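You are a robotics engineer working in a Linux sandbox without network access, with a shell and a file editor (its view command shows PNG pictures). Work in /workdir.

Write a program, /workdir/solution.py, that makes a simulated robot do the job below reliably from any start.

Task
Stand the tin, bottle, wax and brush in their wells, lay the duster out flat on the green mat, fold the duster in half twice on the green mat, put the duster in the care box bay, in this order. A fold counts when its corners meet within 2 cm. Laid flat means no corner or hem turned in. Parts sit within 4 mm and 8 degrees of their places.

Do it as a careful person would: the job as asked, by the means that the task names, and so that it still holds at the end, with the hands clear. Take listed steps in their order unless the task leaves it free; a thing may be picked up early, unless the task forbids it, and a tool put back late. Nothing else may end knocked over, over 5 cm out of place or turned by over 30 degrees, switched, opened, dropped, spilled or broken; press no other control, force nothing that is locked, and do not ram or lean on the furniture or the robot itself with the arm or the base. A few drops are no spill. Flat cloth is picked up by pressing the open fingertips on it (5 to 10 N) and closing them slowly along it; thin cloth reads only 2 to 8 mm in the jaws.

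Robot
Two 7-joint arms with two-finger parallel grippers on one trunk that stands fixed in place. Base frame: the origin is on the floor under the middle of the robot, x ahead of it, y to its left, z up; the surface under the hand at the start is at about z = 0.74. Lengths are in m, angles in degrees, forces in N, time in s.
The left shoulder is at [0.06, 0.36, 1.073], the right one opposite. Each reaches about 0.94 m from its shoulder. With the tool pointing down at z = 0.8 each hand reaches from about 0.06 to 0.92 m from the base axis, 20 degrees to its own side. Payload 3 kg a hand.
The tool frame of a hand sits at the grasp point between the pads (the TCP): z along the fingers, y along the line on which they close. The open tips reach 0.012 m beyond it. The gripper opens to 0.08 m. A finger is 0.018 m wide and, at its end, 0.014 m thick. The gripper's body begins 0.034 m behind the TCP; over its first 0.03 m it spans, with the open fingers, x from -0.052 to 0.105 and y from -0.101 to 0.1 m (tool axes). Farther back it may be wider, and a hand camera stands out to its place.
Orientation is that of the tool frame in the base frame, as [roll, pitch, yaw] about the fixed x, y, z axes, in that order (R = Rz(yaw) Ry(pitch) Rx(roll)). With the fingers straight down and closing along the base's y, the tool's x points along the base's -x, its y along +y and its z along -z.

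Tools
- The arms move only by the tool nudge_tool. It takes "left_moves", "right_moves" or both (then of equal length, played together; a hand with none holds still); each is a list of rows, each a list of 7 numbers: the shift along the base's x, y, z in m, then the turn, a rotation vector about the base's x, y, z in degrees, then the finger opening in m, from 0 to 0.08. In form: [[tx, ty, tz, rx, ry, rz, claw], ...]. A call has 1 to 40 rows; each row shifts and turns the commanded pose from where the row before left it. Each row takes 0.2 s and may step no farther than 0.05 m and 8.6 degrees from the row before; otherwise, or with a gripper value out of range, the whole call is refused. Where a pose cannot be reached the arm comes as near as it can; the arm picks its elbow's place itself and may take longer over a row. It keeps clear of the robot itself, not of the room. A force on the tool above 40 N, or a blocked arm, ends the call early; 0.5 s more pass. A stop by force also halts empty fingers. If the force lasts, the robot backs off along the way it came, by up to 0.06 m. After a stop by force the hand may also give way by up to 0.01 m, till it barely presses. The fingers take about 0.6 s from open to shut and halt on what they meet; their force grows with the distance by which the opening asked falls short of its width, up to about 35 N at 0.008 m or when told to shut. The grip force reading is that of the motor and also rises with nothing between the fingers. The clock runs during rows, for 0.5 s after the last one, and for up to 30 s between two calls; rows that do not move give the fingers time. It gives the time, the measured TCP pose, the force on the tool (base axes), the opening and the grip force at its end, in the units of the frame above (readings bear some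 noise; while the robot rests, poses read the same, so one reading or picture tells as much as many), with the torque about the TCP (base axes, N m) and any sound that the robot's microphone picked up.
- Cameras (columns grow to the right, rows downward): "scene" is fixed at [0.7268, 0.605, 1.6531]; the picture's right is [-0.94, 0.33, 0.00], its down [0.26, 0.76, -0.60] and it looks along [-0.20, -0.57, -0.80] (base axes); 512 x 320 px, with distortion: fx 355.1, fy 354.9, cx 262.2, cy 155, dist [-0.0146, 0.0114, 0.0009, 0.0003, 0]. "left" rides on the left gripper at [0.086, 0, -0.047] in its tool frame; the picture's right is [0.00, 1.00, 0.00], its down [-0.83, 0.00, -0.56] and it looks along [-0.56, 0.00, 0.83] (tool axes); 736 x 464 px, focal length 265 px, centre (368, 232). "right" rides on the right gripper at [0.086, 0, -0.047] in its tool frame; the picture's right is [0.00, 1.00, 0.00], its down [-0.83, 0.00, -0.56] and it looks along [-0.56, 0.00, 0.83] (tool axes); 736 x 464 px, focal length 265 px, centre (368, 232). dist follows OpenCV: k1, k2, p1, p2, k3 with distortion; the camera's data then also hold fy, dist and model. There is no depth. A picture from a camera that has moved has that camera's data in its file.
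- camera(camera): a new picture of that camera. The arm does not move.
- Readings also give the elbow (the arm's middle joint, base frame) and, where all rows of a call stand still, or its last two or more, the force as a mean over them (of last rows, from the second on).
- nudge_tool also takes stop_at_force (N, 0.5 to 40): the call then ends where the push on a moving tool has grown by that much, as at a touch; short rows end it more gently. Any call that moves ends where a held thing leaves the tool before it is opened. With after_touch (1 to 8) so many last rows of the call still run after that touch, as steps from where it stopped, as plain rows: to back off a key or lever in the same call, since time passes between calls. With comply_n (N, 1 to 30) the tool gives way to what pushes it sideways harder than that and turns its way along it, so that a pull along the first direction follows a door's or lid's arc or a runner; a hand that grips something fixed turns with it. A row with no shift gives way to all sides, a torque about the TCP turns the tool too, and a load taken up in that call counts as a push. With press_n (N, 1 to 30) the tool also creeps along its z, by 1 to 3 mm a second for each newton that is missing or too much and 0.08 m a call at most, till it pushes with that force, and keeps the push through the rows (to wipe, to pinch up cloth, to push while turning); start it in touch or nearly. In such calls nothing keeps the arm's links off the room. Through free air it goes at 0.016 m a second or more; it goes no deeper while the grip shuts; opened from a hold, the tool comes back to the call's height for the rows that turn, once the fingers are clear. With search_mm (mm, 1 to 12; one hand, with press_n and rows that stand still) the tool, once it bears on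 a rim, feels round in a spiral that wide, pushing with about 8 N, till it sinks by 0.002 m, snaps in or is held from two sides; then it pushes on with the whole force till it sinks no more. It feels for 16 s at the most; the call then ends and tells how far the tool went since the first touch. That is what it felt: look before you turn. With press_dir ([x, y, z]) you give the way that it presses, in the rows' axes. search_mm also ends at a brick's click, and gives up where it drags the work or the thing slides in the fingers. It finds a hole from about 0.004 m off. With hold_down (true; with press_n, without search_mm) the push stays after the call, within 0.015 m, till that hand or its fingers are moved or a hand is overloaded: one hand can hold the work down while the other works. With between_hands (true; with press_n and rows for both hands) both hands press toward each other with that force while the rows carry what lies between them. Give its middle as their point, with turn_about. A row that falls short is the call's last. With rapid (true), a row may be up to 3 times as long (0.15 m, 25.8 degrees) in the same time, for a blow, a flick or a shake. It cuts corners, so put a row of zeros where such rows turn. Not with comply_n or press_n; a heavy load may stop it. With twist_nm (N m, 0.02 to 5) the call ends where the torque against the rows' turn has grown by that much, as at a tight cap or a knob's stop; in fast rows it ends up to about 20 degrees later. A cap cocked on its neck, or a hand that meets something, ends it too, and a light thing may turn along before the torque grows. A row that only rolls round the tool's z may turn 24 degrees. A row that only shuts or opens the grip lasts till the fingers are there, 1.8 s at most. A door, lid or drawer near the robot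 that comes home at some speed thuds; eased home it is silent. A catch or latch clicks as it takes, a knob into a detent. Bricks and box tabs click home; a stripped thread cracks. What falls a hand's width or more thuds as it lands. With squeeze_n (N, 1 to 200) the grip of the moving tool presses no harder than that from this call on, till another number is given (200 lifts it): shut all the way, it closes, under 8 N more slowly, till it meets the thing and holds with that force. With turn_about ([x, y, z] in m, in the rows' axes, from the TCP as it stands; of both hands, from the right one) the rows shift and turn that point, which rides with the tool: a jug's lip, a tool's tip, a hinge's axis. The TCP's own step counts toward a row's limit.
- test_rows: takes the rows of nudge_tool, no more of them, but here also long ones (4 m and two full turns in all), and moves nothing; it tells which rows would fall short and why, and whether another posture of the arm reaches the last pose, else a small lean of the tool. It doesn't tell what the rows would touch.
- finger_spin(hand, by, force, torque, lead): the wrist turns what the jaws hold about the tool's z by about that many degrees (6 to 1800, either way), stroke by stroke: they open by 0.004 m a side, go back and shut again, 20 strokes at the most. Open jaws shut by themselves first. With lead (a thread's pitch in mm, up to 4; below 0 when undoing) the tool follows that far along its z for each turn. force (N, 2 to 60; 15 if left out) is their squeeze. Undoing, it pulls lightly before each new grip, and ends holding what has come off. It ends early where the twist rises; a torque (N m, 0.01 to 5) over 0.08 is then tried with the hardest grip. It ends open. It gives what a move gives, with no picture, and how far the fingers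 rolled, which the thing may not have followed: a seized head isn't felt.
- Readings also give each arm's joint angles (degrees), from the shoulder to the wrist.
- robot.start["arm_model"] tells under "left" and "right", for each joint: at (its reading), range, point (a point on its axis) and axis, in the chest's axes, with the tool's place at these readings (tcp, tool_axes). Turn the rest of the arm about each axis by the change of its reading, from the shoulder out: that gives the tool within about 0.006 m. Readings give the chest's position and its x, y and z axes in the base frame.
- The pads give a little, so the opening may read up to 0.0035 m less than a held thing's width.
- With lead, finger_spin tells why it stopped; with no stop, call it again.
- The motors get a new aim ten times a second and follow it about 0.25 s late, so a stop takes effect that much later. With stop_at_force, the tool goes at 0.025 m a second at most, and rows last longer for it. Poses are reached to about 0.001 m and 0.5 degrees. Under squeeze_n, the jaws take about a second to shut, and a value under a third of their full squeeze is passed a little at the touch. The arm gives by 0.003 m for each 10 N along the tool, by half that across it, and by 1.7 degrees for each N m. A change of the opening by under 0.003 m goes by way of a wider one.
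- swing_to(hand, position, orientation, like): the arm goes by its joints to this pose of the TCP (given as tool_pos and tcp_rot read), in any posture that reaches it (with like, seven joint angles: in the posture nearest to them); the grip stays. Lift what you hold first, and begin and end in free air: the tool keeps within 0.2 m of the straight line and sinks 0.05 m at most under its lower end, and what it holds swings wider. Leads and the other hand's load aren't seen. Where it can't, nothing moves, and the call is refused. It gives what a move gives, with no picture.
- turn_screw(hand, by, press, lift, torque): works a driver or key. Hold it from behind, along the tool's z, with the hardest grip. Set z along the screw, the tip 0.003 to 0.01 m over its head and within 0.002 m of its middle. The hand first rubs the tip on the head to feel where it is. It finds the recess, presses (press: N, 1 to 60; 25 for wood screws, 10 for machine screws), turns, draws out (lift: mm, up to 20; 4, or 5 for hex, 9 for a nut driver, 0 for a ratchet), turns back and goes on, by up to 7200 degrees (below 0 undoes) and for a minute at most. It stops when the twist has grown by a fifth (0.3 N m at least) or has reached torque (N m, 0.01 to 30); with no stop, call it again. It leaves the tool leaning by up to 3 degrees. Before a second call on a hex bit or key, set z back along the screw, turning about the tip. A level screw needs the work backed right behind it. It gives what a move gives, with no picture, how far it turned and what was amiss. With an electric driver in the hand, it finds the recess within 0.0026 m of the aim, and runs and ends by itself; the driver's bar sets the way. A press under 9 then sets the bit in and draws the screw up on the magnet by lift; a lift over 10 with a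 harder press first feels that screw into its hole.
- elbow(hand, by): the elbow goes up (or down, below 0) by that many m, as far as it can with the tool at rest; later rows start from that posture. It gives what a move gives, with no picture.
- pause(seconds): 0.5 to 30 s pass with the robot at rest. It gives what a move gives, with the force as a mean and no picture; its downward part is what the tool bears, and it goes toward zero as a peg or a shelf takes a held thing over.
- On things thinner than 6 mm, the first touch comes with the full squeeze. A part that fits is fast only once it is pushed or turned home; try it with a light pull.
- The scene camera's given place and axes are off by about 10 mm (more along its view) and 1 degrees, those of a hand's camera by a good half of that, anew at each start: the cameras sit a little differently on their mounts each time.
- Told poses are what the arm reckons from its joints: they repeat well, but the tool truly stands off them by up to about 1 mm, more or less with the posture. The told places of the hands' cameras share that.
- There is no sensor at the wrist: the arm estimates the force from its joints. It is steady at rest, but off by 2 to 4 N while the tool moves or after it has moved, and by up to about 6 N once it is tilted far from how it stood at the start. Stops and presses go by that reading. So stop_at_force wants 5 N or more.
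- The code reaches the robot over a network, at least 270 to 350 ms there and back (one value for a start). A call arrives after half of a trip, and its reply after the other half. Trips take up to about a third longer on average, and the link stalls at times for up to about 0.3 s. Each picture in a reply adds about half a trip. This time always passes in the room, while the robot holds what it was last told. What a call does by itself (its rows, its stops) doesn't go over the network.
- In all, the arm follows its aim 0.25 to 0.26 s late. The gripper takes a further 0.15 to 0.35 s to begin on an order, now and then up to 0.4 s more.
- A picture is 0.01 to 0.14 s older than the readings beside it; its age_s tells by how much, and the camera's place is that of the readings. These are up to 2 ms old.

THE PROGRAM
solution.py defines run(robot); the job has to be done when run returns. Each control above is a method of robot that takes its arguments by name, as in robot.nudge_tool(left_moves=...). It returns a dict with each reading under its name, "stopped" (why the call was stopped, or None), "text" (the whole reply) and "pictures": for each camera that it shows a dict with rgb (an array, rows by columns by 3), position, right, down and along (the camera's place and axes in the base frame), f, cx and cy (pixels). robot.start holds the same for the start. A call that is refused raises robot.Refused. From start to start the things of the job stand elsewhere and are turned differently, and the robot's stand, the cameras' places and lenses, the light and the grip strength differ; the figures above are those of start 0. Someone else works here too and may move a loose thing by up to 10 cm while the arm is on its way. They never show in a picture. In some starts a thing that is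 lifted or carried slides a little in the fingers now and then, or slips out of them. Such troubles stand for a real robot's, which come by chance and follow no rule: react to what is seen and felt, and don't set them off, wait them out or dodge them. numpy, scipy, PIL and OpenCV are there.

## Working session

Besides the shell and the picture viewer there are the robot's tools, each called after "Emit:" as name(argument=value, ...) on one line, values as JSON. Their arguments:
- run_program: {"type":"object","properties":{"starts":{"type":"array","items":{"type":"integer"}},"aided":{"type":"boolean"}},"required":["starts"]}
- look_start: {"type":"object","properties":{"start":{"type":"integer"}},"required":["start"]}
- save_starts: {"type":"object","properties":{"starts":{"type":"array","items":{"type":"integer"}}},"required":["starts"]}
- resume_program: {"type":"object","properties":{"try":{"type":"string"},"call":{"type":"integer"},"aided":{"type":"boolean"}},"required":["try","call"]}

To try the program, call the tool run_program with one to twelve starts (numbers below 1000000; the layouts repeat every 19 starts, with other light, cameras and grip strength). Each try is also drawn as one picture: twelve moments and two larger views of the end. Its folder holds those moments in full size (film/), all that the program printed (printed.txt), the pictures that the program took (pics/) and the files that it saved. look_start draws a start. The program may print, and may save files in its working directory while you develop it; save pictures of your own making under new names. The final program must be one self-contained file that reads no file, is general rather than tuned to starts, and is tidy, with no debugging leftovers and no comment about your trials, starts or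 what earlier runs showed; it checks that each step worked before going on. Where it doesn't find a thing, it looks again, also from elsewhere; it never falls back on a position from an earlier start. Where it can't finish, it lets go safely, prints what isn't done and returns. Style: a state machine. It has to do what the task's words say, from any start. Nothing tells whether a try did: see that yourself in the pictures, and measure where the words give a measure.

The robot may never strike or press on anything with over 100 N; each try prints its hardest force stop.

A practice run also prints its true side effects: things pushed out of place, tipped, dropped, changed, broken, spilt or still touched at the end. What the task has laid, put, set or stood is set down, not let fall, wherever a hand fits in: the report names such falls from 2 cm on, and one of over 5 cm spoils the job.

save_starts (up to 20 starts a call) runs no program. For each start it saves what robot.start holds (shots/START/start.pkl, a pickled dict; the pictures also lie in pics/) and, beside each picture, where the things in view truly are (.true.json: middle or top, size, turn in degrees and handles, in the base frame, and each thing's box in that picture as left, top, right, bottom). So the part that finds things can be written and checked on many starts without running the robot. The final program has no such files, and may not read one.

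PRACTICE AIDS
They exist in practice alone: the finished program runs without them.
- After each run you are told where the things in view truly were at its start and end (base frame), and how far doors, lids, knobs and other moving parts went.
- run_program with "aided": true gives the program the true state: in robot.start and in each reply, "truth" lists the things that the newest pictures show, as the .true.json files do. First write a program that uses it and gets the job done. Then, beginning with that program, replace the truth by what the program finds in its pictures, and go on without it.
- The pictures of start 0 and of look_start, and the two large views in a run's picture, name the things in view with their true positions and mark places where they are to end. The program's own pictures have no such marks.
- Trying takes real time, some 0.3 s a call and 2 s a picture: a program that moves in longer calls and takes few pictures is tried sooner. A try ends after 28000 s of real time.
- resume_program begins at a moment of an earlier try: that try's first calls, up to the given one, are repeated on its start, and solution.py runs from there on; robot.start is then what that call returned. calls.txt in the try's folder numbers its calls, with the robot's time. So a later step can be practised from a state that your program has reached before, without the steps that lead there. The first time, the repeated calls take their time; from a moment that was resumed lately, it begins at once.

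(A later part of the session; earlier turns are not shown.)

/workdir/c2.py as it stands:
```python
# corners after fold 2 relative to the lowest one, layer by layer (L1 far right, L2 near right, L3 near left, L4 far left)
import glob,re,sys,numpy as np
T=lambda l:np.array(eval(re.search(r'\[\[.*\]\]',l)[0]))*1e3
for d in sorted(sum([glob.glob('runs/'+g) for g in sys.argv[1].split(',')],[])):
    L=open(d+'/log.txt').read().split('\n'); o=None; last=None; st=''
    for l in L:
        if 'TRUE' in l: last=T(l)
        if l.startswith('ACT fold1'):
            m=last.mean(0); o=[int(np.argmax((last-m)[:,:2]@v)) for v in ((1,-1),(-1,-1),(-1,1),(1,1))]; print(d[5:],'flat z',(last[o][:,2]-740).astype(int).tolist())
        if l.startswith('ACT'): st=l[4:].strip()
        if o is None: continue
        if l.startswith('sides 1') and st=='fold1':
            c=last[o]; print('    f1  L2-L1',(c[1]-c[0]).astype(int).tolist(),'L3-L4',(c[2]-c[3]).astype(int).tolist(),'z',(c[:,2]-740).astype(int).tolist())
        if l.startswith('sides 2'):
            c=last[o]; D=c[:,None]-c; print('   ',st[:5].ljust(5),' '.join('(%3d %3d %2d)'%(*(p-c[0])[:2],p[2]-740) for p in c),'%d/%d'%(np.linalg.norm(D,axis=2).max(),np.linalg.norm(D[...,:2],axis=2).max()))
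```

```bash
cd /workdir && ls && wc -l src/* solution.py && python3 c2.py '055_*' 2>&1 | cut -c1-200 | head -120
```

```text
__pycache__
build.py
c2.py
c3.py
cal8.pkl
cam.py
col8.pkl
crop.py
ds.pkl
ds.py
ds2.py
dv.py
ed1.py
ed2.py
ed3.py
ed4.py
f1.py
f2.py
folds.py
heaps.py
kin.py
lg.py
lib.py
lib_sub.py
mk.sh
mm.py
mont.py
pics
poses8.pkl
queue.bak
queue.txt
runs
sh1.py
shots
show.sh
solution.py
src
st.py
start0
t_box.py
t_box2.py
t_cal.py
t_cast.py
t_clear.py
t_col.py
t_dbg.py
t_det.py
t_drop.py
t_lab.py
t_lean.py
t_one.py
t_out.py
t_parts.py
t_plan.py
t_pol.py
t_reach.py
t_v.py
t_well.py
tops.py
v
variants.txt
    93 src/a_head.py
   158 src/b_arms.py
   241 src/c_view.py
   105 src/d_bench.py
   208 src/d_parts.py
    48 src/devbase.py
   190 src/e_plan.py
    99 src/exp1.py
    20 src/exp2.py
    19 src/exp3.py
    20 src/exp4.py
    26 src/exp5.py
     8 src/exp6.py
   147 src/f_outline.py
   240 src/g_seat.py
   599 src/h_cloth.py
   210 src/i_job.py
   199 src/old_d_parts.py
   192 src/old_e_plan.py
   238 src/old_g_seat.py
   306 src/old_h_cloth1.py
   372 src/old_h_cloth2.py
   401 src/old_h_cloth3.py
   410 src/old_h_cloth4.py
   445 src/old_h_cloth5.py
   454 src/old_h_cloth6.py
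   529 src/old_h_cloth7.py
   599 src/old_h_cloth8.py
   177 src/old_i_job8.py
    16 src/x1.py
    18 src/x2.py
    31 src/x3.py
    15 src/x4.py
  2239 solution.py
  9072 total
055_start38 flat z [11, 1, 1, 15]
    f1  L2-L1 [-2, -3, 1] L3-L4 [-2, -5, 1] z [2, 3, 2, 1]
    fold2 (  0   0  1) ( -1  -4  2) (  5  -4 17) (  6  16 26) 32/21
    smoot (  0   0  1) ( -2  -4  3) (  1  -4 15) (  4   2 19) 18/8
    smoot (  0   0  1) ( -2  -4  3) (  1  -4 15) (  4   2 19) 18/8
    stow  (  0   0  7) (  3  -1  9) (  6   2 20) (  7   9 25) 21/11
055_start39 flat z [7, 3, 5, 1]
    f1  L2-L1 [-3, -1, 5] L3-L4 [-3, -2, 1] z [1, 6, 7, 6]
    fold2 (  0   0  1) ( -2  -2  2) ( -3  -2  8) (  0   7 17) 17/9
    smoot (  0   0  1) ( -2  -2  2) ( -4  -2  6) ( -1   2 11) 10/5
    smoot (  0   0  1) ( -2  -2  2) ( -4  -2  6) ( -1   2 11) 10/5
    stow  (  0   0  7) (  1  -1  8) (  1   2 14) (  2   6 17) 11/7
055_start40 flat z [1, 5, 9, 16]
    f1  L2-L1 [1, 3, 6] L3-L4 [-1, 2, 12] z [1, 7, 13, 1]
    fold2 (  0   0  2) (  1   3  4) ( -5  -5  9) (  8   8 24) 24/18
    smoot (  0   0  1) (  0   2  4) ( -6  -6  7) ( -1   3 16) 15/10
    smoot (  0   0  1) (  0   2  4) ( -6  -6  7) ( -1   3 16) 15/10
    stow  (  0   0  7) (  5   3 10) (  1  -6 14) (  4   7 21) 16/13
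055_start41 flat z [15, 1, 3, 11]
    f1  L2-L1 [0, 0, 2] L3-L4 [0, -3, 6] z [1, 3, 7, 1]
    fold2 (  0   0  1) (  0  -1  3) (  4  -1 14) (  4  18 25) 30/19
    smoot (  0   0  1) (  0  -1  3) (  1  -2  6) (  2   6 19) 19/8
    smoot (  0   0  1) (  0  -1  3) (  1  -2  6) (  2   6 19) 19/8
    stow  (  0   0  7) (  1   1  9) (  3   2 13) (  5  10 26) 22/11
055_start42 flat z [14, 1, 5, 1]
    f1  L2-L1 [-2, 7, 1] L3-L4 [3, 5, 7] z [1, 2, 21, 14]
    fold2 (  0   0  1) ( -1   5  2) ( 12   8 20) (-30 209  3) 211/211
055_start42 flat z [23, 3, 16, 5]
    f1  L2-L1 [-16, -23, 5] L3-L4 [4, -4, 18] z [1, 6, 19, 1]
    fold2 (  0   0  1) (-15 -22  1) (-17 -21  1) (-14  -5 34) 37/27
    smoot (  0   0  1) (-15 -20  1) (-22 -20  1) (-20 -16 16) 29/29
    smoot (  0   0  1) (-15 -20  1) (-22 -20  1) (-20 -16 16) 29/29
    stow  (  0   0  7) (  2  -3  9) ( -4  -1  8) ( -5   4 16) 12/9
055_start44 flat z [15, 1, 1, 5]
    f1  L2-L1 [-12, 6, 0] L3-L4 [1, 6, 1] z [1, 1, 5, 4]
    fold2 (  0   0  1) (-13   6  1) (-11   5 17) ( -9  24  7) 26/25
    draw  (  0   0  1) (-16   6  1) (-12   5 11) (-19  30  5) 35/35
    smoot (  0   0  1) (-15   5  1) (-10   3  7) (-18  27  6) 32/32
    smoot (  0   0  1) (-15   5  1) (-10   3  7) (-18  27  6) 32/32
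    stow  (  0   0  7) (-12   9  7) ( -6   9 14) (-15  49 16) 52/51
055_start44 flat z [7, 1, 7, 6]
    f1  L2-L1 [-4, 6, -1] L3-L4 [1, 7, 9] z [5, 4, 13, 4]
    fold2 (  0   0  3) ( -4   3  3) ( -1  -1  4) (  2 218  9) 219/219
055_start48 flat z [14, 1, 1, 12]
    f1  L2-L1 [0, -4, 0] L3-L4 [-6, -1, 0] z [1, 1, 1, 1]
    fold2 (  0   0  1) (  0  -6  2) (  7  -6 23) ( 12   4 23) 26/15
    draw  (  0   0  1) (  1  -5  2) (  8   1 24) ( 13   7 16) 24/16
    smoot (  0   0  1) (  2  -5  2) (  7  -5 14) ( 13   2 11) 16/13
    smoot (  0   0  1) (  2  -5  2) (  7  -5 14) ( 13   2 11) 16/13
    stow  (  0   0  7) ( -1  -6  8) (  6  -4 22) ( 15  -1 17) 19/16
055_start50 flat z [1, 2, 1, 7]
    f1  L2-L1 [3, -2, 1] L3-L4 [-5, 2, 0] z [10, 11, 1, 1]
    fold2 (  0   0  8) (  2  -2 10) (  3   0 23) (  6   8 20) 15/10
    smoot (  0   0  3) (  0  -1  5) ( -1  -1 16) (  2   4 15) 13/5
    smoot (  0   0  3) (  0  -1  5) ( -1  -1 16) (  2   4 15) 13/5
    stow  (  0   0 17) (  1  -1 18) (  2   0 27) (  5   7 26) 12/8
055_start52 flat z [6, 1, 1, 1]
    f1  L2-L1 [-3, -5, 2] L3-L4 [1, -2, 2] z [1, 3, 3, 1]
    fold2 (  0   0  1) ( -2  -5  3) (  2   1 24) (  2   8 25) 25/13
    smoot (  0   0  1) ( -3  -5  2) ( -1  -5 13) (  0  -2 13) 13/5
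    smoot (  0   0  1) ( -3  -5  2) ( -1  -5 13) (  0  -2 13) 13/5
    stow  (  0   0 10) (  0  -3 14) (  5   1 21) (  5   6 21) 13/10
055_start54 flat z [18, 1, 2, 1]
    f1  L2-L1 [0, -4, 1] L3-L4 [3, -4, 3] z [1, 2, 4, 1]
    fold2 (  0   0  1) (  2  -3  1) (  0  -1 19) ( -1   7 20) 21/10
    smoot (  0   0  1) (  2  -4  2) ( -2  -3 11) ( -2   2 12) 12/7
    smoot (  0   0  1) (  2  -4  2) ( -2  -3 11) ( -2   2 12) 12/7
    stow  (  0   0  7) (  3  -3  7) (  3   1 21) (  1   9 22) 19/12
055_start56 flat z [5, 8, 14, 7]
    f1  L2-L1 [-4, -2, 9] L3-L4 [-2, -7, 16] z [2, 11, 19, 3]
    fold2 (  0   0  1) ( -3  -3  4) (  5   1  6) (  2  15 25) 28/18
    smoot (  0   0  1) ( -2  -4  2) ( -4  -2  3) ( -2   4 14) 14/8
    smoot (  0   0  1) ( -2  -4  2) ( -4  -2  3) ( -2   4 14) 14/8
    stow  (  0   0  7) (  3  -4  9) (  3  -1 10) (  5   5 20) 14/9
```

```bash
cd /workdir && cat src/i_job.py && cat src/devbase.py
```

```text
# ------------------------------------------------------------------ the job

MOST_SETBACKS, MOST_TRIES, FUSSY_FOLDS = 40, 40, 6
# Besides a step's own setbacks, an odd picture can leave the geometry without an answer.
TROUBLES = (Setback, ValueError, LookupError, StopIteration, cv2.error)


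class GiveUp(Exception):
    """A step has been tried as often as makes sense."""


class Job:
    """The state machine: each state does one step, and gives the state that comes next."""

    def __init__(self, robot):
        self.robot, self.arms = robot, Arms(robot)
        self.bench = Bench(robot, self.arms)
        self.cloth = Cloth(self.bench)
        self.spreading, self.folding = Spreading(self.cloth), Folding(self.cloth)
        self.seating = None
        self.folds, self.stowed, self.setbacks = 0, False, 0
        self.tries, self.since = Counter(), Counter()

    def run(self):
        state = self.survey
        while state:
            if time.time() - self.robot.t0 > V.get('real', 1e9) and state == self.spread_duster: return  # DEV
            try:
                state = state()
            except GiveUp as reason:
                print(f"Giving up: {reason}")
                state = self.give_up
            except (*TROUBLES, self.robot.Refused) as trouble:
                print(f"Setback: {trouble}")
                log('SETBACK', trouble, '' if isinstance(trouble, Setback) else __import__('traceback').format_exc())  # DEV
                self.setbacks += 1
                if self.setbacks >= V.get('setbacks', 99): return  # DEV
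                state = self.recover if self.setbacks < MOST_SETBACKS else self.give_up
                if self.setbacks > MOST_SETBACKS + 2:
                    state = self.report

    def survey(self):
        if V.get('exp'): restore(self.bench, V['run']); exec(open('/workdir/src/' + V['exp']).read(), {**globals(), 'job': self, 'A': self.arms, 'C': self.cloth, 'F': self.folding, 'robot': self.robot}); return None  # DEV
        if V.get('run'): restore(self.bench, V['run']); self.folds = V.get('folds', 0); self.bench.seated = set(PARTS); return self.judge_duster  # DEV
        self.bench.survey(self.setbacks)
        if V.get('skip'): self.bench.seated = set(PARTS); self.bench.parts = {}; return self.judge_duster  # DEV
        return self.choose_part

    def review(self):
        if V.get('skip'): return self.finish if self.stowed else self.judge_duster  # DEV
        self.bench.overview(self.setbacks)
        return self.choose_part

    def choose_part(self):
        for name, part in PARTS.items():
            if name not in self.bench.seated:
                if name not in self.bench.parts:
                    raise Setback(f"the {name} is not in sight")
                self.seating = Seating(self.bench, part)
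                return self.pick_part
        if V.get('parts'): return self.finish  # DEV
        return self.finish if self.stowed else self.judge_duster

    def pick_part(self):
        self.count("pick up a part")
        self.seating.pick()
        return self.carry_part

    def carry_part(self):
        self.seating.carry()
        return self.seat_part

    def seat_part(self):
        self.seating.set_down()
        return self.review

    def judge_duster(self):
        """Look at the duster, and go on from how it truly lies."""
        self.cloth.look()
        outline, folding = self.cloth.outline, self.folding
        if self.folds == 2 and outline.area < 0.4 * SQUARE ** 2:
            return self.check_bay if ground_level(self.bench.box, outline.middle) > TABLE_Z else self.judge_folds
        self.folds = min(self.folds, 1)
        if self.folds == 1 and folding.lies_folded(1, neatly=self.tries["fold once"] <= FUSSY_FOLDS):
            return self.fold_again
        if self.folds and V.get('once'): return None  # DEV
        self.folds = 0
        if not folding.lies_folded(0):
            return self.spread_duster
        log('skew', outline.skew() * 1000)  # DEV
        if abs(outline.skew()) > 0.005 and self.since["square"] < 3:
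            return self.square_duster
        return self.fold_once if folding.lies_on_mat() else self.slide_duster

    def judge_folds(self):
        """Tidy the twice folded duster, and begin anew if its corners do not meet even then."""
        folding, since = self.folding, self.since
        if not folding.lies_folded(2):
            return self.unfold_duster
        if not since["draw"] and (self.cloth.outline.rumples > RUMPLED or not folding.lies_on_mat()):
            return self.draw_duster
        if not since["smooth"]:
            return self.smooth_duster
        neatly = not since["stow"] and self.tries["fold again"] <= FUSSY_FOLDS / 2
        return self.stow_duster if folding.lies_folded(2, neatly) else self.unfold_duster

    def count(self, step, anew=False):
        """Note a try of a step; one that lays the duster anew forgets how it was tidied."""
        if step in ('square', 'slide', 'unfold', 'smooth', 'draw', 'stow', 'fold once', 'fold again'): log('ACT', {'fold once': 'fold1', 'fold again': 'fold2'}.get(step, step))  # DEV
        if anew:
            self.since.clear()
        self.tries[step] += 1
        self.since[step] += 1
        if self.tries[step] > MOST_TRIES:
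            raise GiveUp(f"too many tries to {step}")

    def spread_duster(self):
        if self.tries['spread'] >= V.get('layings', 99): return None  # DEV
        self.count("spread", anew=True)
        self.spreading.step()
        return self.judge_duster

    def square_duster(self):
        self.count("square")
        self.spreading.square_up(0.007 * self.since["square"])
        return self.judge_duster

    def slide_duster(self):
        self.count("slide")
        self.spreading.slide()
        return self.judge_duster

    def fold_once(self):
        holds = self.folding.first_holds()
        if holds is None:
            return self.spread_duster
        self.count("fold once")
        self.folding.fold_once(holds)
        self.folds = 1
        return self.judge_duster

    def fold_again(self):
        self.count("fold again", anew=True)
        self.folding.fold_again()
        self.folds = 2
        return self.judge_duster

    def draw_duster(self):
        self.count("draw")
        self.folding.draw_left()
        return self.judge_duster

    def smooth_duster(self):
        self.count("smooth")
        self.folding.smooth()
        return self.review

    def unfold_duster(self):
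        self.count("unfold")
        if self.tries['unfold'] >= V.get('cycles', 99): return None  # DEV
        self.folds = 0
        self.spreading.unfold()
        return self.judge_duster

    def stow_duster(self):
        self.count("stow")
        if V.get('nostow'): return None  # DEV
        return self.check_bay if self.folding.stow() else self.draw_duster

    def check_bay(self):
        self.cloth.look(placed(self.bench.box, BAY_MIDDLE - [0.04, 0, 0]))
        log('in bay', self.folding.lies_in_bay(), (self.cloth.outline.middle - placed(self.bench.box, BAY_MIDDLE)) * 1000)  # DEV
        if not (self.folding.lies_folded(2) and self.folding.lies_in_bay()):
            return self.unfold_duster
        self.stowed = True
        return self.review

    def recover(self):
        """Set down what the hands hold, and lift them clear for a new look."""
        self.free_hands()
        return self.survey if self.bench.mat is None else self.review

    def free_hands(self):
        if self.seating:
            self.seating.put_back()
        self.cloth.put_down()
        low = {h: raised(pose, 0.07) for h, pose in self.arms.aim.items() if pose.p[2] < 0.85}
        if low:
            self.arms.feel(low, step=0.02)

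    def give_up(self):
        self.free_hands()
        return self.finish

    def finish(self):
        self.arms.park(*HANDS)
        return self.report

    def report(self):
        undone = [f"the {name} is not in its well" for name in PARTS if name not in self.bench.seated]
        if not self.stowed:
            undone += [f"the duster has {self.folds} of its 2 folds and is not stowed in the bay"]
        print("Not done: " + "; ".join(undone) if undone else "The job is done.")


def run(robot):
    robot = Spy(robot); V.update(variant() if robot.start['t'] < 1 else pop_variant())  # DEV
    Job(robot).run()


import os, re, time, pickle
def log(*a):
    with open('log.txt','a') as f: f.write(' '.join(str(np.round(x,4).tolist()) if isinstance(x,(np.ndarray,float)) else str(x) for x in a)+'\n')
def start_no(): return int(re.findall(r'start(\d+)',os.getcwd())[-1])
class Spy:
    def __init__(s,robot):
        s.r=robot; s.start=robot.start; s.Refused=robot.Refused; s.n=0; s.last=robot.start; s.truth={}; s.note(robot.start); s.t0=time.time()
    def note(s,o):
        for t in o.get('truth',[]): s.truth[t['name']]=t
    def __getattr__(s,name):
        def f(**k):
            o=getattr(s.r,name)(**k); s.n+=1; s.note(o)
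            if name=='camera':
                d=s.truth.get('duster')
                import glob
                fs=sorted(glob.glob('pics/*.png'))
                log(f"#{s.n} pic {os.path.basename(fs[-1]) if fs else ''}")
                if fs:
                    with open('shots.pkl','ab') as g: pickle.dump(dict(file=fs[-1],n=s.n,truth=dict(s.truth),now=[t['name'] for t in o.get('truth',[])],jaw=s.last.get(k['camera']+'_width',0.08)),g)
            elif name=='test_rows':
                if 'short' in o['text']: log(f"#{s.n} test",o['text'][:200])
            else:
                s.last=o
                for h in HANDS:
                    if h+'_moves' in k or name!='nudge_tool':
                        log(f"#{s.n} t={o['t']} r={time.time()-s.t0:.0f} {h} {o[h+'_tool_pos']} rot {o[h+'_tcp_rot']} F {o[h+'_ft_force']} w {o[h+'_width']} q {[round(x) for x in o[h+'_joint angles']]}",{a:b for a,b in k.items() if 'moves' not in a} or '',o['stopped'] or '')
            return o
        return f

TN={'tin':'dubbin tin','bottle':'oil bottle','wax':'wax block','brush':'horsehair brush'}
def off_truth(robot,part,pose):
    t=robot.truth.get(TN[part.name])
    if pose is None or t is None: return None if pose is None else np.round(pose.p,4).tolist()
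    c=placed(pose,part.middle); return 'ERR',np.round((c-t['centre'])*1e3,1).tolist()+([] if part.is_round else [round(wrap(bearing(pose.R[:,0])-t['yaw']-90,180),1)])+([] if pose.R[2,2]>0.9 else ['LYING'])
def log_cloth(robot):
    d=robot.truth.get('duster')
    if d:
        c=np.array(d['own_corners']); D=np.linalg.norm(c[:,None]-c,axis=2)*1e3
        log('   TRUE',d['lies_open'],d['own_corners'],'top',d['top_z'],'' if np.sort(D.ravel())[7]>60 else f'all {D.max():.0f}' if D.max()<100 else f'pairs {np.sort(D.ravel())[4:8:2].round()}')
def dev_pic(robot,c): robot.camera(camera=c)
def restore(B,d):
    B.errors,B.casts,mat,box=pickle.load(open(f'/workdir/runs/{d}/cal.dev','rb')); B.mat,B.box=Pose(*mat),Pose(*box)
def pop_variant():
    L=open('/workdir/queue.txt').read().strip().split('\n'); open('/workdir/queue.txt','w').write('\n'.join(L[1:])+'\n'); log('VARIANT',L[0]); print(L[0]); return {**dict(skip=1,setbacks=1,layings=0),**eval('dict('+L[0]+')')}
def variant():
    L=eval(open('/workdir/variants.txt').read()); v={**L.get('all',{}),**L.get(start_no(),{})}; log('VARIANT',v); return v
```

```bash
cd /workdir && cat src/g_seat.py
```

```text
# ------------------------------------------------------------------ looking round

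SEEN, SEATED = 0.27, 0.15
WELL_DEPTH = INSERT_Z - FLOOR_Z
SUNK = {name: part.sunk(WELL_DEPTH) for name, part in PARTS.items()}
STANDING, LEVEL = [0.002, 0.002, 0.001, 0.2, 0.2, 0.4], [0.002, 0.002, 1e-5, 0.001, 0.001, 0.4]
ASIDE = [(0, 0, 0), (0.06, 0.08, -0.03), (0.02, -0.1, 0), (0, 0.12, 0.02), (0.08, -0.05, -0.05)]


class Bench:
    """What the cameras have told of the things on the table."""

    def __init__(self, robot, arms):
        self.robot, self.arms = robot, arms
        self.errors = {h: np.zeros(6) for h in HANDS}
        self.casts = dict.fromkeys(HANDS)
        self.mat = self.box = None
        self.parts, self.seated = {}, set()
        self.duster = cKDTree([(0, 0)])

    def picture(self, hand):
        picture = self.robot.camera(camera=hand)["pictures"][hand]
        pickle.dump((self.errors, self.casts, self.mat and tuple(self.mat), self.box and tuple(self.box)), open('cal.dev', 'wb'))  # DEV
        return View(picture, self.arms.width(hand), self.errors[hand], self.casts[hand])

    def look(self, hand, pose):
        """A picture from an empty hand at this pose, or as near to it as the arm comes."""
        self.arms.park(OTHER[hand])
        way = self.arms.overhead(**{hand: pose})
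        stopped = self.arms.feel(way[0], {**way[1], hand + "_jaw": 0.08}, way[2], still(hand))
        if stopped:
            raise Setback(stopped)
        return self.picture(hand)

    def survey(self, attempt):
        """Find the mat and the box, and by their lines how the cameras sit on the hands."""
        aside = np.array(ASIDE[attempt % len(ASIDE)])
        if attempt == 0:
            pictures = self.robot.start["pictures"]
        else:
            self.arms.park(*HANDS)
            pictures = {c: self.robot.camera(camera=c)["pictures"][c] for c in (*HANDS, "scene")}
        views = {h: [View(pictures[h], self.arms.width(h))] for h in HANDS}
        score, mat = find_mat([View(pictures["scene"]), *views["left"], *views["right"]])
        spot = aside + (mat.p if score > 0.4 else BENCH_MIDDLE)
        for offset, *angles in (((-0.03, 0.12, 0), 90, 25, 0.36), ((-0.09, 0, 0), 180, 0, 0.4)):
            views["right"].append(self.look("right", eye_pose(spot + offset, *angles)))
        score, box = find_box(views["left"] + views["right"])
        spot = aside + (box.p if score > 0.3 else BENCH_MIDDLE + [0, 0.2, 0])
        for offset, *angles in (((-0.1, -0.08, 0), -90, 25, 0.34), ((-0.14, -0.03, 0), 180, 0, 0.38)):
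            views["left"].append(self.look("left", eye_pose(spot + offset, *angles)))
        both = views["left"] + views["right"]
        (mat_score, mat), (box_score, box) = find_mat(both), find_box(both)
        if mat_score < 0.5 or box_score < 0.3:
            raise Setback("the mat or the box is not in sight")
        mat, box, errors, share = calibrate(views, mat, box)
        log('survey', mat_score, box_score, share, mat.p, box.p, bearing(box.R[:, 0]))  # DEV
        if share < 0.55:
            raise Setback("the outlines of the mat and the box are not clear")
        self.mat, self.box, self.errors = mat, box, errors
        self.casts = {h: views[h][-1].cast for h in HANDS}
        views = {h: [view.corrected(errors[h]) for view in views[h]] for h in HANDS}
        self.note_parts(views["left"][1:] + views["right"][2:])

    def overview(self, attempt):
        """Look over the table from above, and bring the places of the things up to date."""
        spot = self.box.p + [-0.13, -0.08, 0] + ASIDE[attempt % len(ASIDE)]
        view = self.look("left", eye_pose(spot, 180, 0, 0.42))
        box, share = fit_box([view], self.box, LEVEL, (4, 2))
        log('overview', share, (box.p - self.box.p) * 1000)  # DEV
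        if share < 0.4:
            self.survey(attempt + 1)
        else:
            self.move_box(level_pose(*box.p[:2], bearing(box.R[:, 0])))
            self.note_parts([view])

    def move_box(self, box):
        self.box = box
        self.parts.update({name: well_pose(box, name) for name in self.seated})

    def note_parts(self, views):
        chart = Chart(at_height(self.mat.p, TABLE_Z + 0.015), 0.36, 0.005)
        self.duster = cKDTree(np.vstack([
            chart.points[chart.merge(views, lambda v: v.blueness()) > 0.03][:, :2], (0, 0)]))
        for name, part in PARTS.items():
            in_well = self.in_well(name, views)
            if name in self.seated and in_well > SEATED:
                continue
            pose, sure = self.parts.pop(name, None), 0
            if pose is not None and name not in self.seated:
                pose, sure = part.fit(views, pose, SLIDING, (4, 2))
            if sure < part.sure:
                pose, sure = find_part(part, views, self.box, (self.mat.p + self.box.p) / 2, 0.48)
            log('noted', name, sure, off_truth(self.robot, part, pose))  # DEV
            self.seated.discard(name)
            if in_well > max(SEATED, sure - 0.1):
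                self.parts[name] = well_pose(self.box, name)
                self.seated.add(name)
            elif sure > SEEN:
                self.parts[name] = pose

    def in_well(self, name, views):
        """How sure it is that the part stands in its well."""
        well = well_pose(self.box, name)
        pose, sure = SUNK[name].fit(views, well, SLIDING / 4, (4, 2))
        log('seated?', name, sure, (pose.p - well.p) * 1000, off_truth(self.robot, PARTS[name], well))  # DEV
        return sure if norm(pose.p - well.p) < 0.004 else 0.0


# ------------------------------------------------------------------ standing a part in its well

class Seating:
    """Takes one part to its well, or first to the bay where no single grip will do."""

    def __init__(self, bench, part):
        self.bench, self.arms, self.part = bench, bench.arms, part
        self.transfer = self.planner = self.held = None
        self.to_well = True

    def plan(self):
        bench, part, before = self.bench, self.part, self.transfer
        self.planner, pose = Planner(bench.box, bench.parts, bench.duster), bench.parts[part.name]
        for righting in (None, 180, 70, 0):
            self.to_well = righting is None
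            transfers = (self.planner.to_well(part, pose) if self.to_well
                         else self.planner.to_bay(part, pose, righting))
            if before:
                transfers.sort(key=lambda t: t.cost + (t.hand != before.hand)
                               + norm(turn_of(t.pick.R @ before.pick.R.T)) / 60)
            for transfer in transfers[:12]:
                route = self.planner.route(part, transfer, transfer.place)
                if route and (righting != 180 or self.planner.to_well(part, transfer.goal)):
                    self.arms.park(OTHER[transfer.hand])
                    way = [*self.arms.overhead(**{transfer.hand: transfer.pick}),
                           *[{transfer.hand: pose} for pose in route]]
                    if self.arms.can_follow(*way):
                        self.transfer = transfer
                        log('plan', part.name, self.to_well, transfer.hand, transfer.cost, [(unwound_yaw(transfer.hand, p)[1], norm(tilt_and_yaw(p.R)[0])) for p in (transfer.pick, transfer.place)])  # DEV
                        return
        raise Setback(f"no grip is open on the {part.name}")

    def pick(self):
        """Look at the part from just above until it stays where it is, and grip it."""
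        bench, arms, part = self.bench, self.arms, self.part
        self.plan()
        for _ in range(5):
            expected, before = bench.parts[part.name], self.transfer
            view = bench.look(before.hand, raised(before.pick, 0.07))
            pose, sure = find_part(part, [view], bench.box, expected.p, 0.15)
            log('close', part.name, sure, off_truth(bench.robot, part, pose))  # DEV
            if sure < SEEN:
                raise Setback(f"the {part.name} is not where it was")
            bench.parts[part.name] = pose
            self.plan()
            if self.transfer.hand == before.hand and norm(self.transfer.pick.p - before.pick.p) < 0.015:
                break
        hand, pick, width = self.transfer.hand, self.transfer.pick, self.transfer.width
        arms.move({hand: raised(pick, 0.06), hand + "_jaw": width + 0.014}, still(hand))
        if arms.feel({hand: pick}, step=0.01, stop_at_force=9):
            raise Setback(f"the hand met something over the {part.name}")
        arms.move({hand + "_jaw": 0}, still(hand))
        self.held = chain(inverse(self.transfer.place), self.transfer.goal)
        if not -0.006 < arms.width(hand) - width < 0.004:
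            raise Setback(f"the {part.name} is not squarely in the jaws")

    def carry(self):
        hand = self.transfer.hand
        route = self.planner.route(self.part, self.transfer, self.transfer.place)
        if route is None:
            raise Setback(f"no way is open for the {self.part.name}")
        self.arms.move(*[{hand: pose} for pose in route[:-1]], still(hand), step=0.03)

    def sight(self):
        """The tool pose that stands the part at its goal, from one picture of the part and the box."""
        bench, part, hand = self.bench, self.part, self.transfer.hand
        if self.arms.width(hand) < self.transfer.width / 2:
            raise Setback(f"the {part.name} has slipped out of the jaws")
        view, now = bench.picture(hand), self.arms.pose(hand)
        x, y, z = now.R.T
        slides = np.array([[*0.003 * x, 0, 0, 0], [*0.003 * z, 0, 0, 0], [0, 0, 0, *4 * y],
                           [*0.0007 * y, 0, 0, 0], [0, 0, 0, *0.5 * x], [0, 0, 0, *0.5 * z]])
        pose, sure = max((part.fit([view], chain(now, self.held), slides, reaches, 0.45)
                          for reaches in ((5, 3, 2), (16, 10, 5, 3, 2))), key=lambda fit: fit[1])
        for name in (*bench.seated, part.name):
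            view.hide(placed(pose if name == part.name else bench.parts[name], PARTS[name].corners))
        box, share = fit_box([view], bench.box, STANDING, (8, 5, 3, 2))
        log('sight', part.name, sure, off_truth(bench.robot, part, pose), 'slid', (pose.p - chain(now, self.held).p) * 1000, turn_of(pose.R @ chain(now, self.held).R.T), 'box', share, (well_pose(box, part.name).p - well_pose(bench.box, part.name).p) * 1000)  # DEV
        if sure > SEEN:
            self.held = chain(inverse(now), pose)
        if share < 0.35:
            raise Setback("the box is not where it was")
        goal = chain(box, chain(inverse(self.planner.box), self.transfer.goal))
        bench.move_box(level_pose(*box.p[:2], bearing(box.R[:, 0])))
        return chain(Pose(goal.p, self.transfer.goal.R), inverse(self.held))

    def set_down(self):
        arms, hand = self.arms, self.transfer.hand
        place = self.sight()
        for attempt in range(4):
            arms.move({hand: Pose(at_height(place.p, arms.aim[hand].p[2]), place.R)},
                      {hand: raised(place, WELL_DEPTH + 0.007)}, still(hand), step=0.02)
            place = self.sight()
            lowest = self.planner.release_pose(place, self.transfer.width)
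            arms.move({hand: raised(place, WELL_DEPTH + 0.004)}, still(hand))
            arms.feel({hand: lowest}, step=0.003, stop_at_force=7)
            log('inserted', (arms.pose(hand).p - place.p) * 1000, (lowest.p - place.p) * 1000)  # DEV
            if self.to_well and arms.pose(hand).p[2] > place.p[2] + 0.008:
                arms.feel(still(hand), press_n=8, search_mm=5, press_dir=[0, 0, -1])
                log('searched', (arms.pose(hand).p - place.p) * 1000, arms.reading['text'][:300])  # DEV
            if not self.to_well or arms.pose(hand).p[2] < place.p[2] + 0.008:
                break
            arms.move({hand: raised(arms.aim[hand], 0.008)})
        else:
            raise Setback(f"the {self.part.name} does not go into its well")
        self.let_go()
        self.bench.parts[self.part.name] = self.transfer.goal
        if self.to_well:
            if self.bench.in_well(self.part.name, [self.bench.picture(hand)]) < SEATED:
                raise Setback(f"the {self.part.name} does not sit in its well")
            self.bench.seated.add(self.part.name)

    def let_go(self):
        arms, hand = self.arms, self.transfer.hand
        arms.move({hand + "_jaw": max(self.transfer.width, arms.width(hand)) + RELEASE_GAP}, still(hand))
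        self.held = None
        arms.move({hand: raised(arms.aim[hand], 0.03), "step": 0.01},
                  {hand: raised(arms.aim[hand], 0.07)}, still(hand))

    def put_back(self):
        """Set a part that is still in the jaws down where it was picked up."""
        if self.held is None:
            return
        arms, hand, pick = self.arms, self.transfer.hand, self.transfer.pick
        if arms.width(hand) > 0.005 and norm(arms.aim[hand].p - pick.p) > 0.01:
            above = arms.overhead(**{hand: raised(pick, 0.025)})
            arms.feel(*above, step=0.03)
            arms.feel({hand: pick}, step=0.005, stop_at_force=7)
        self.let_go()
```

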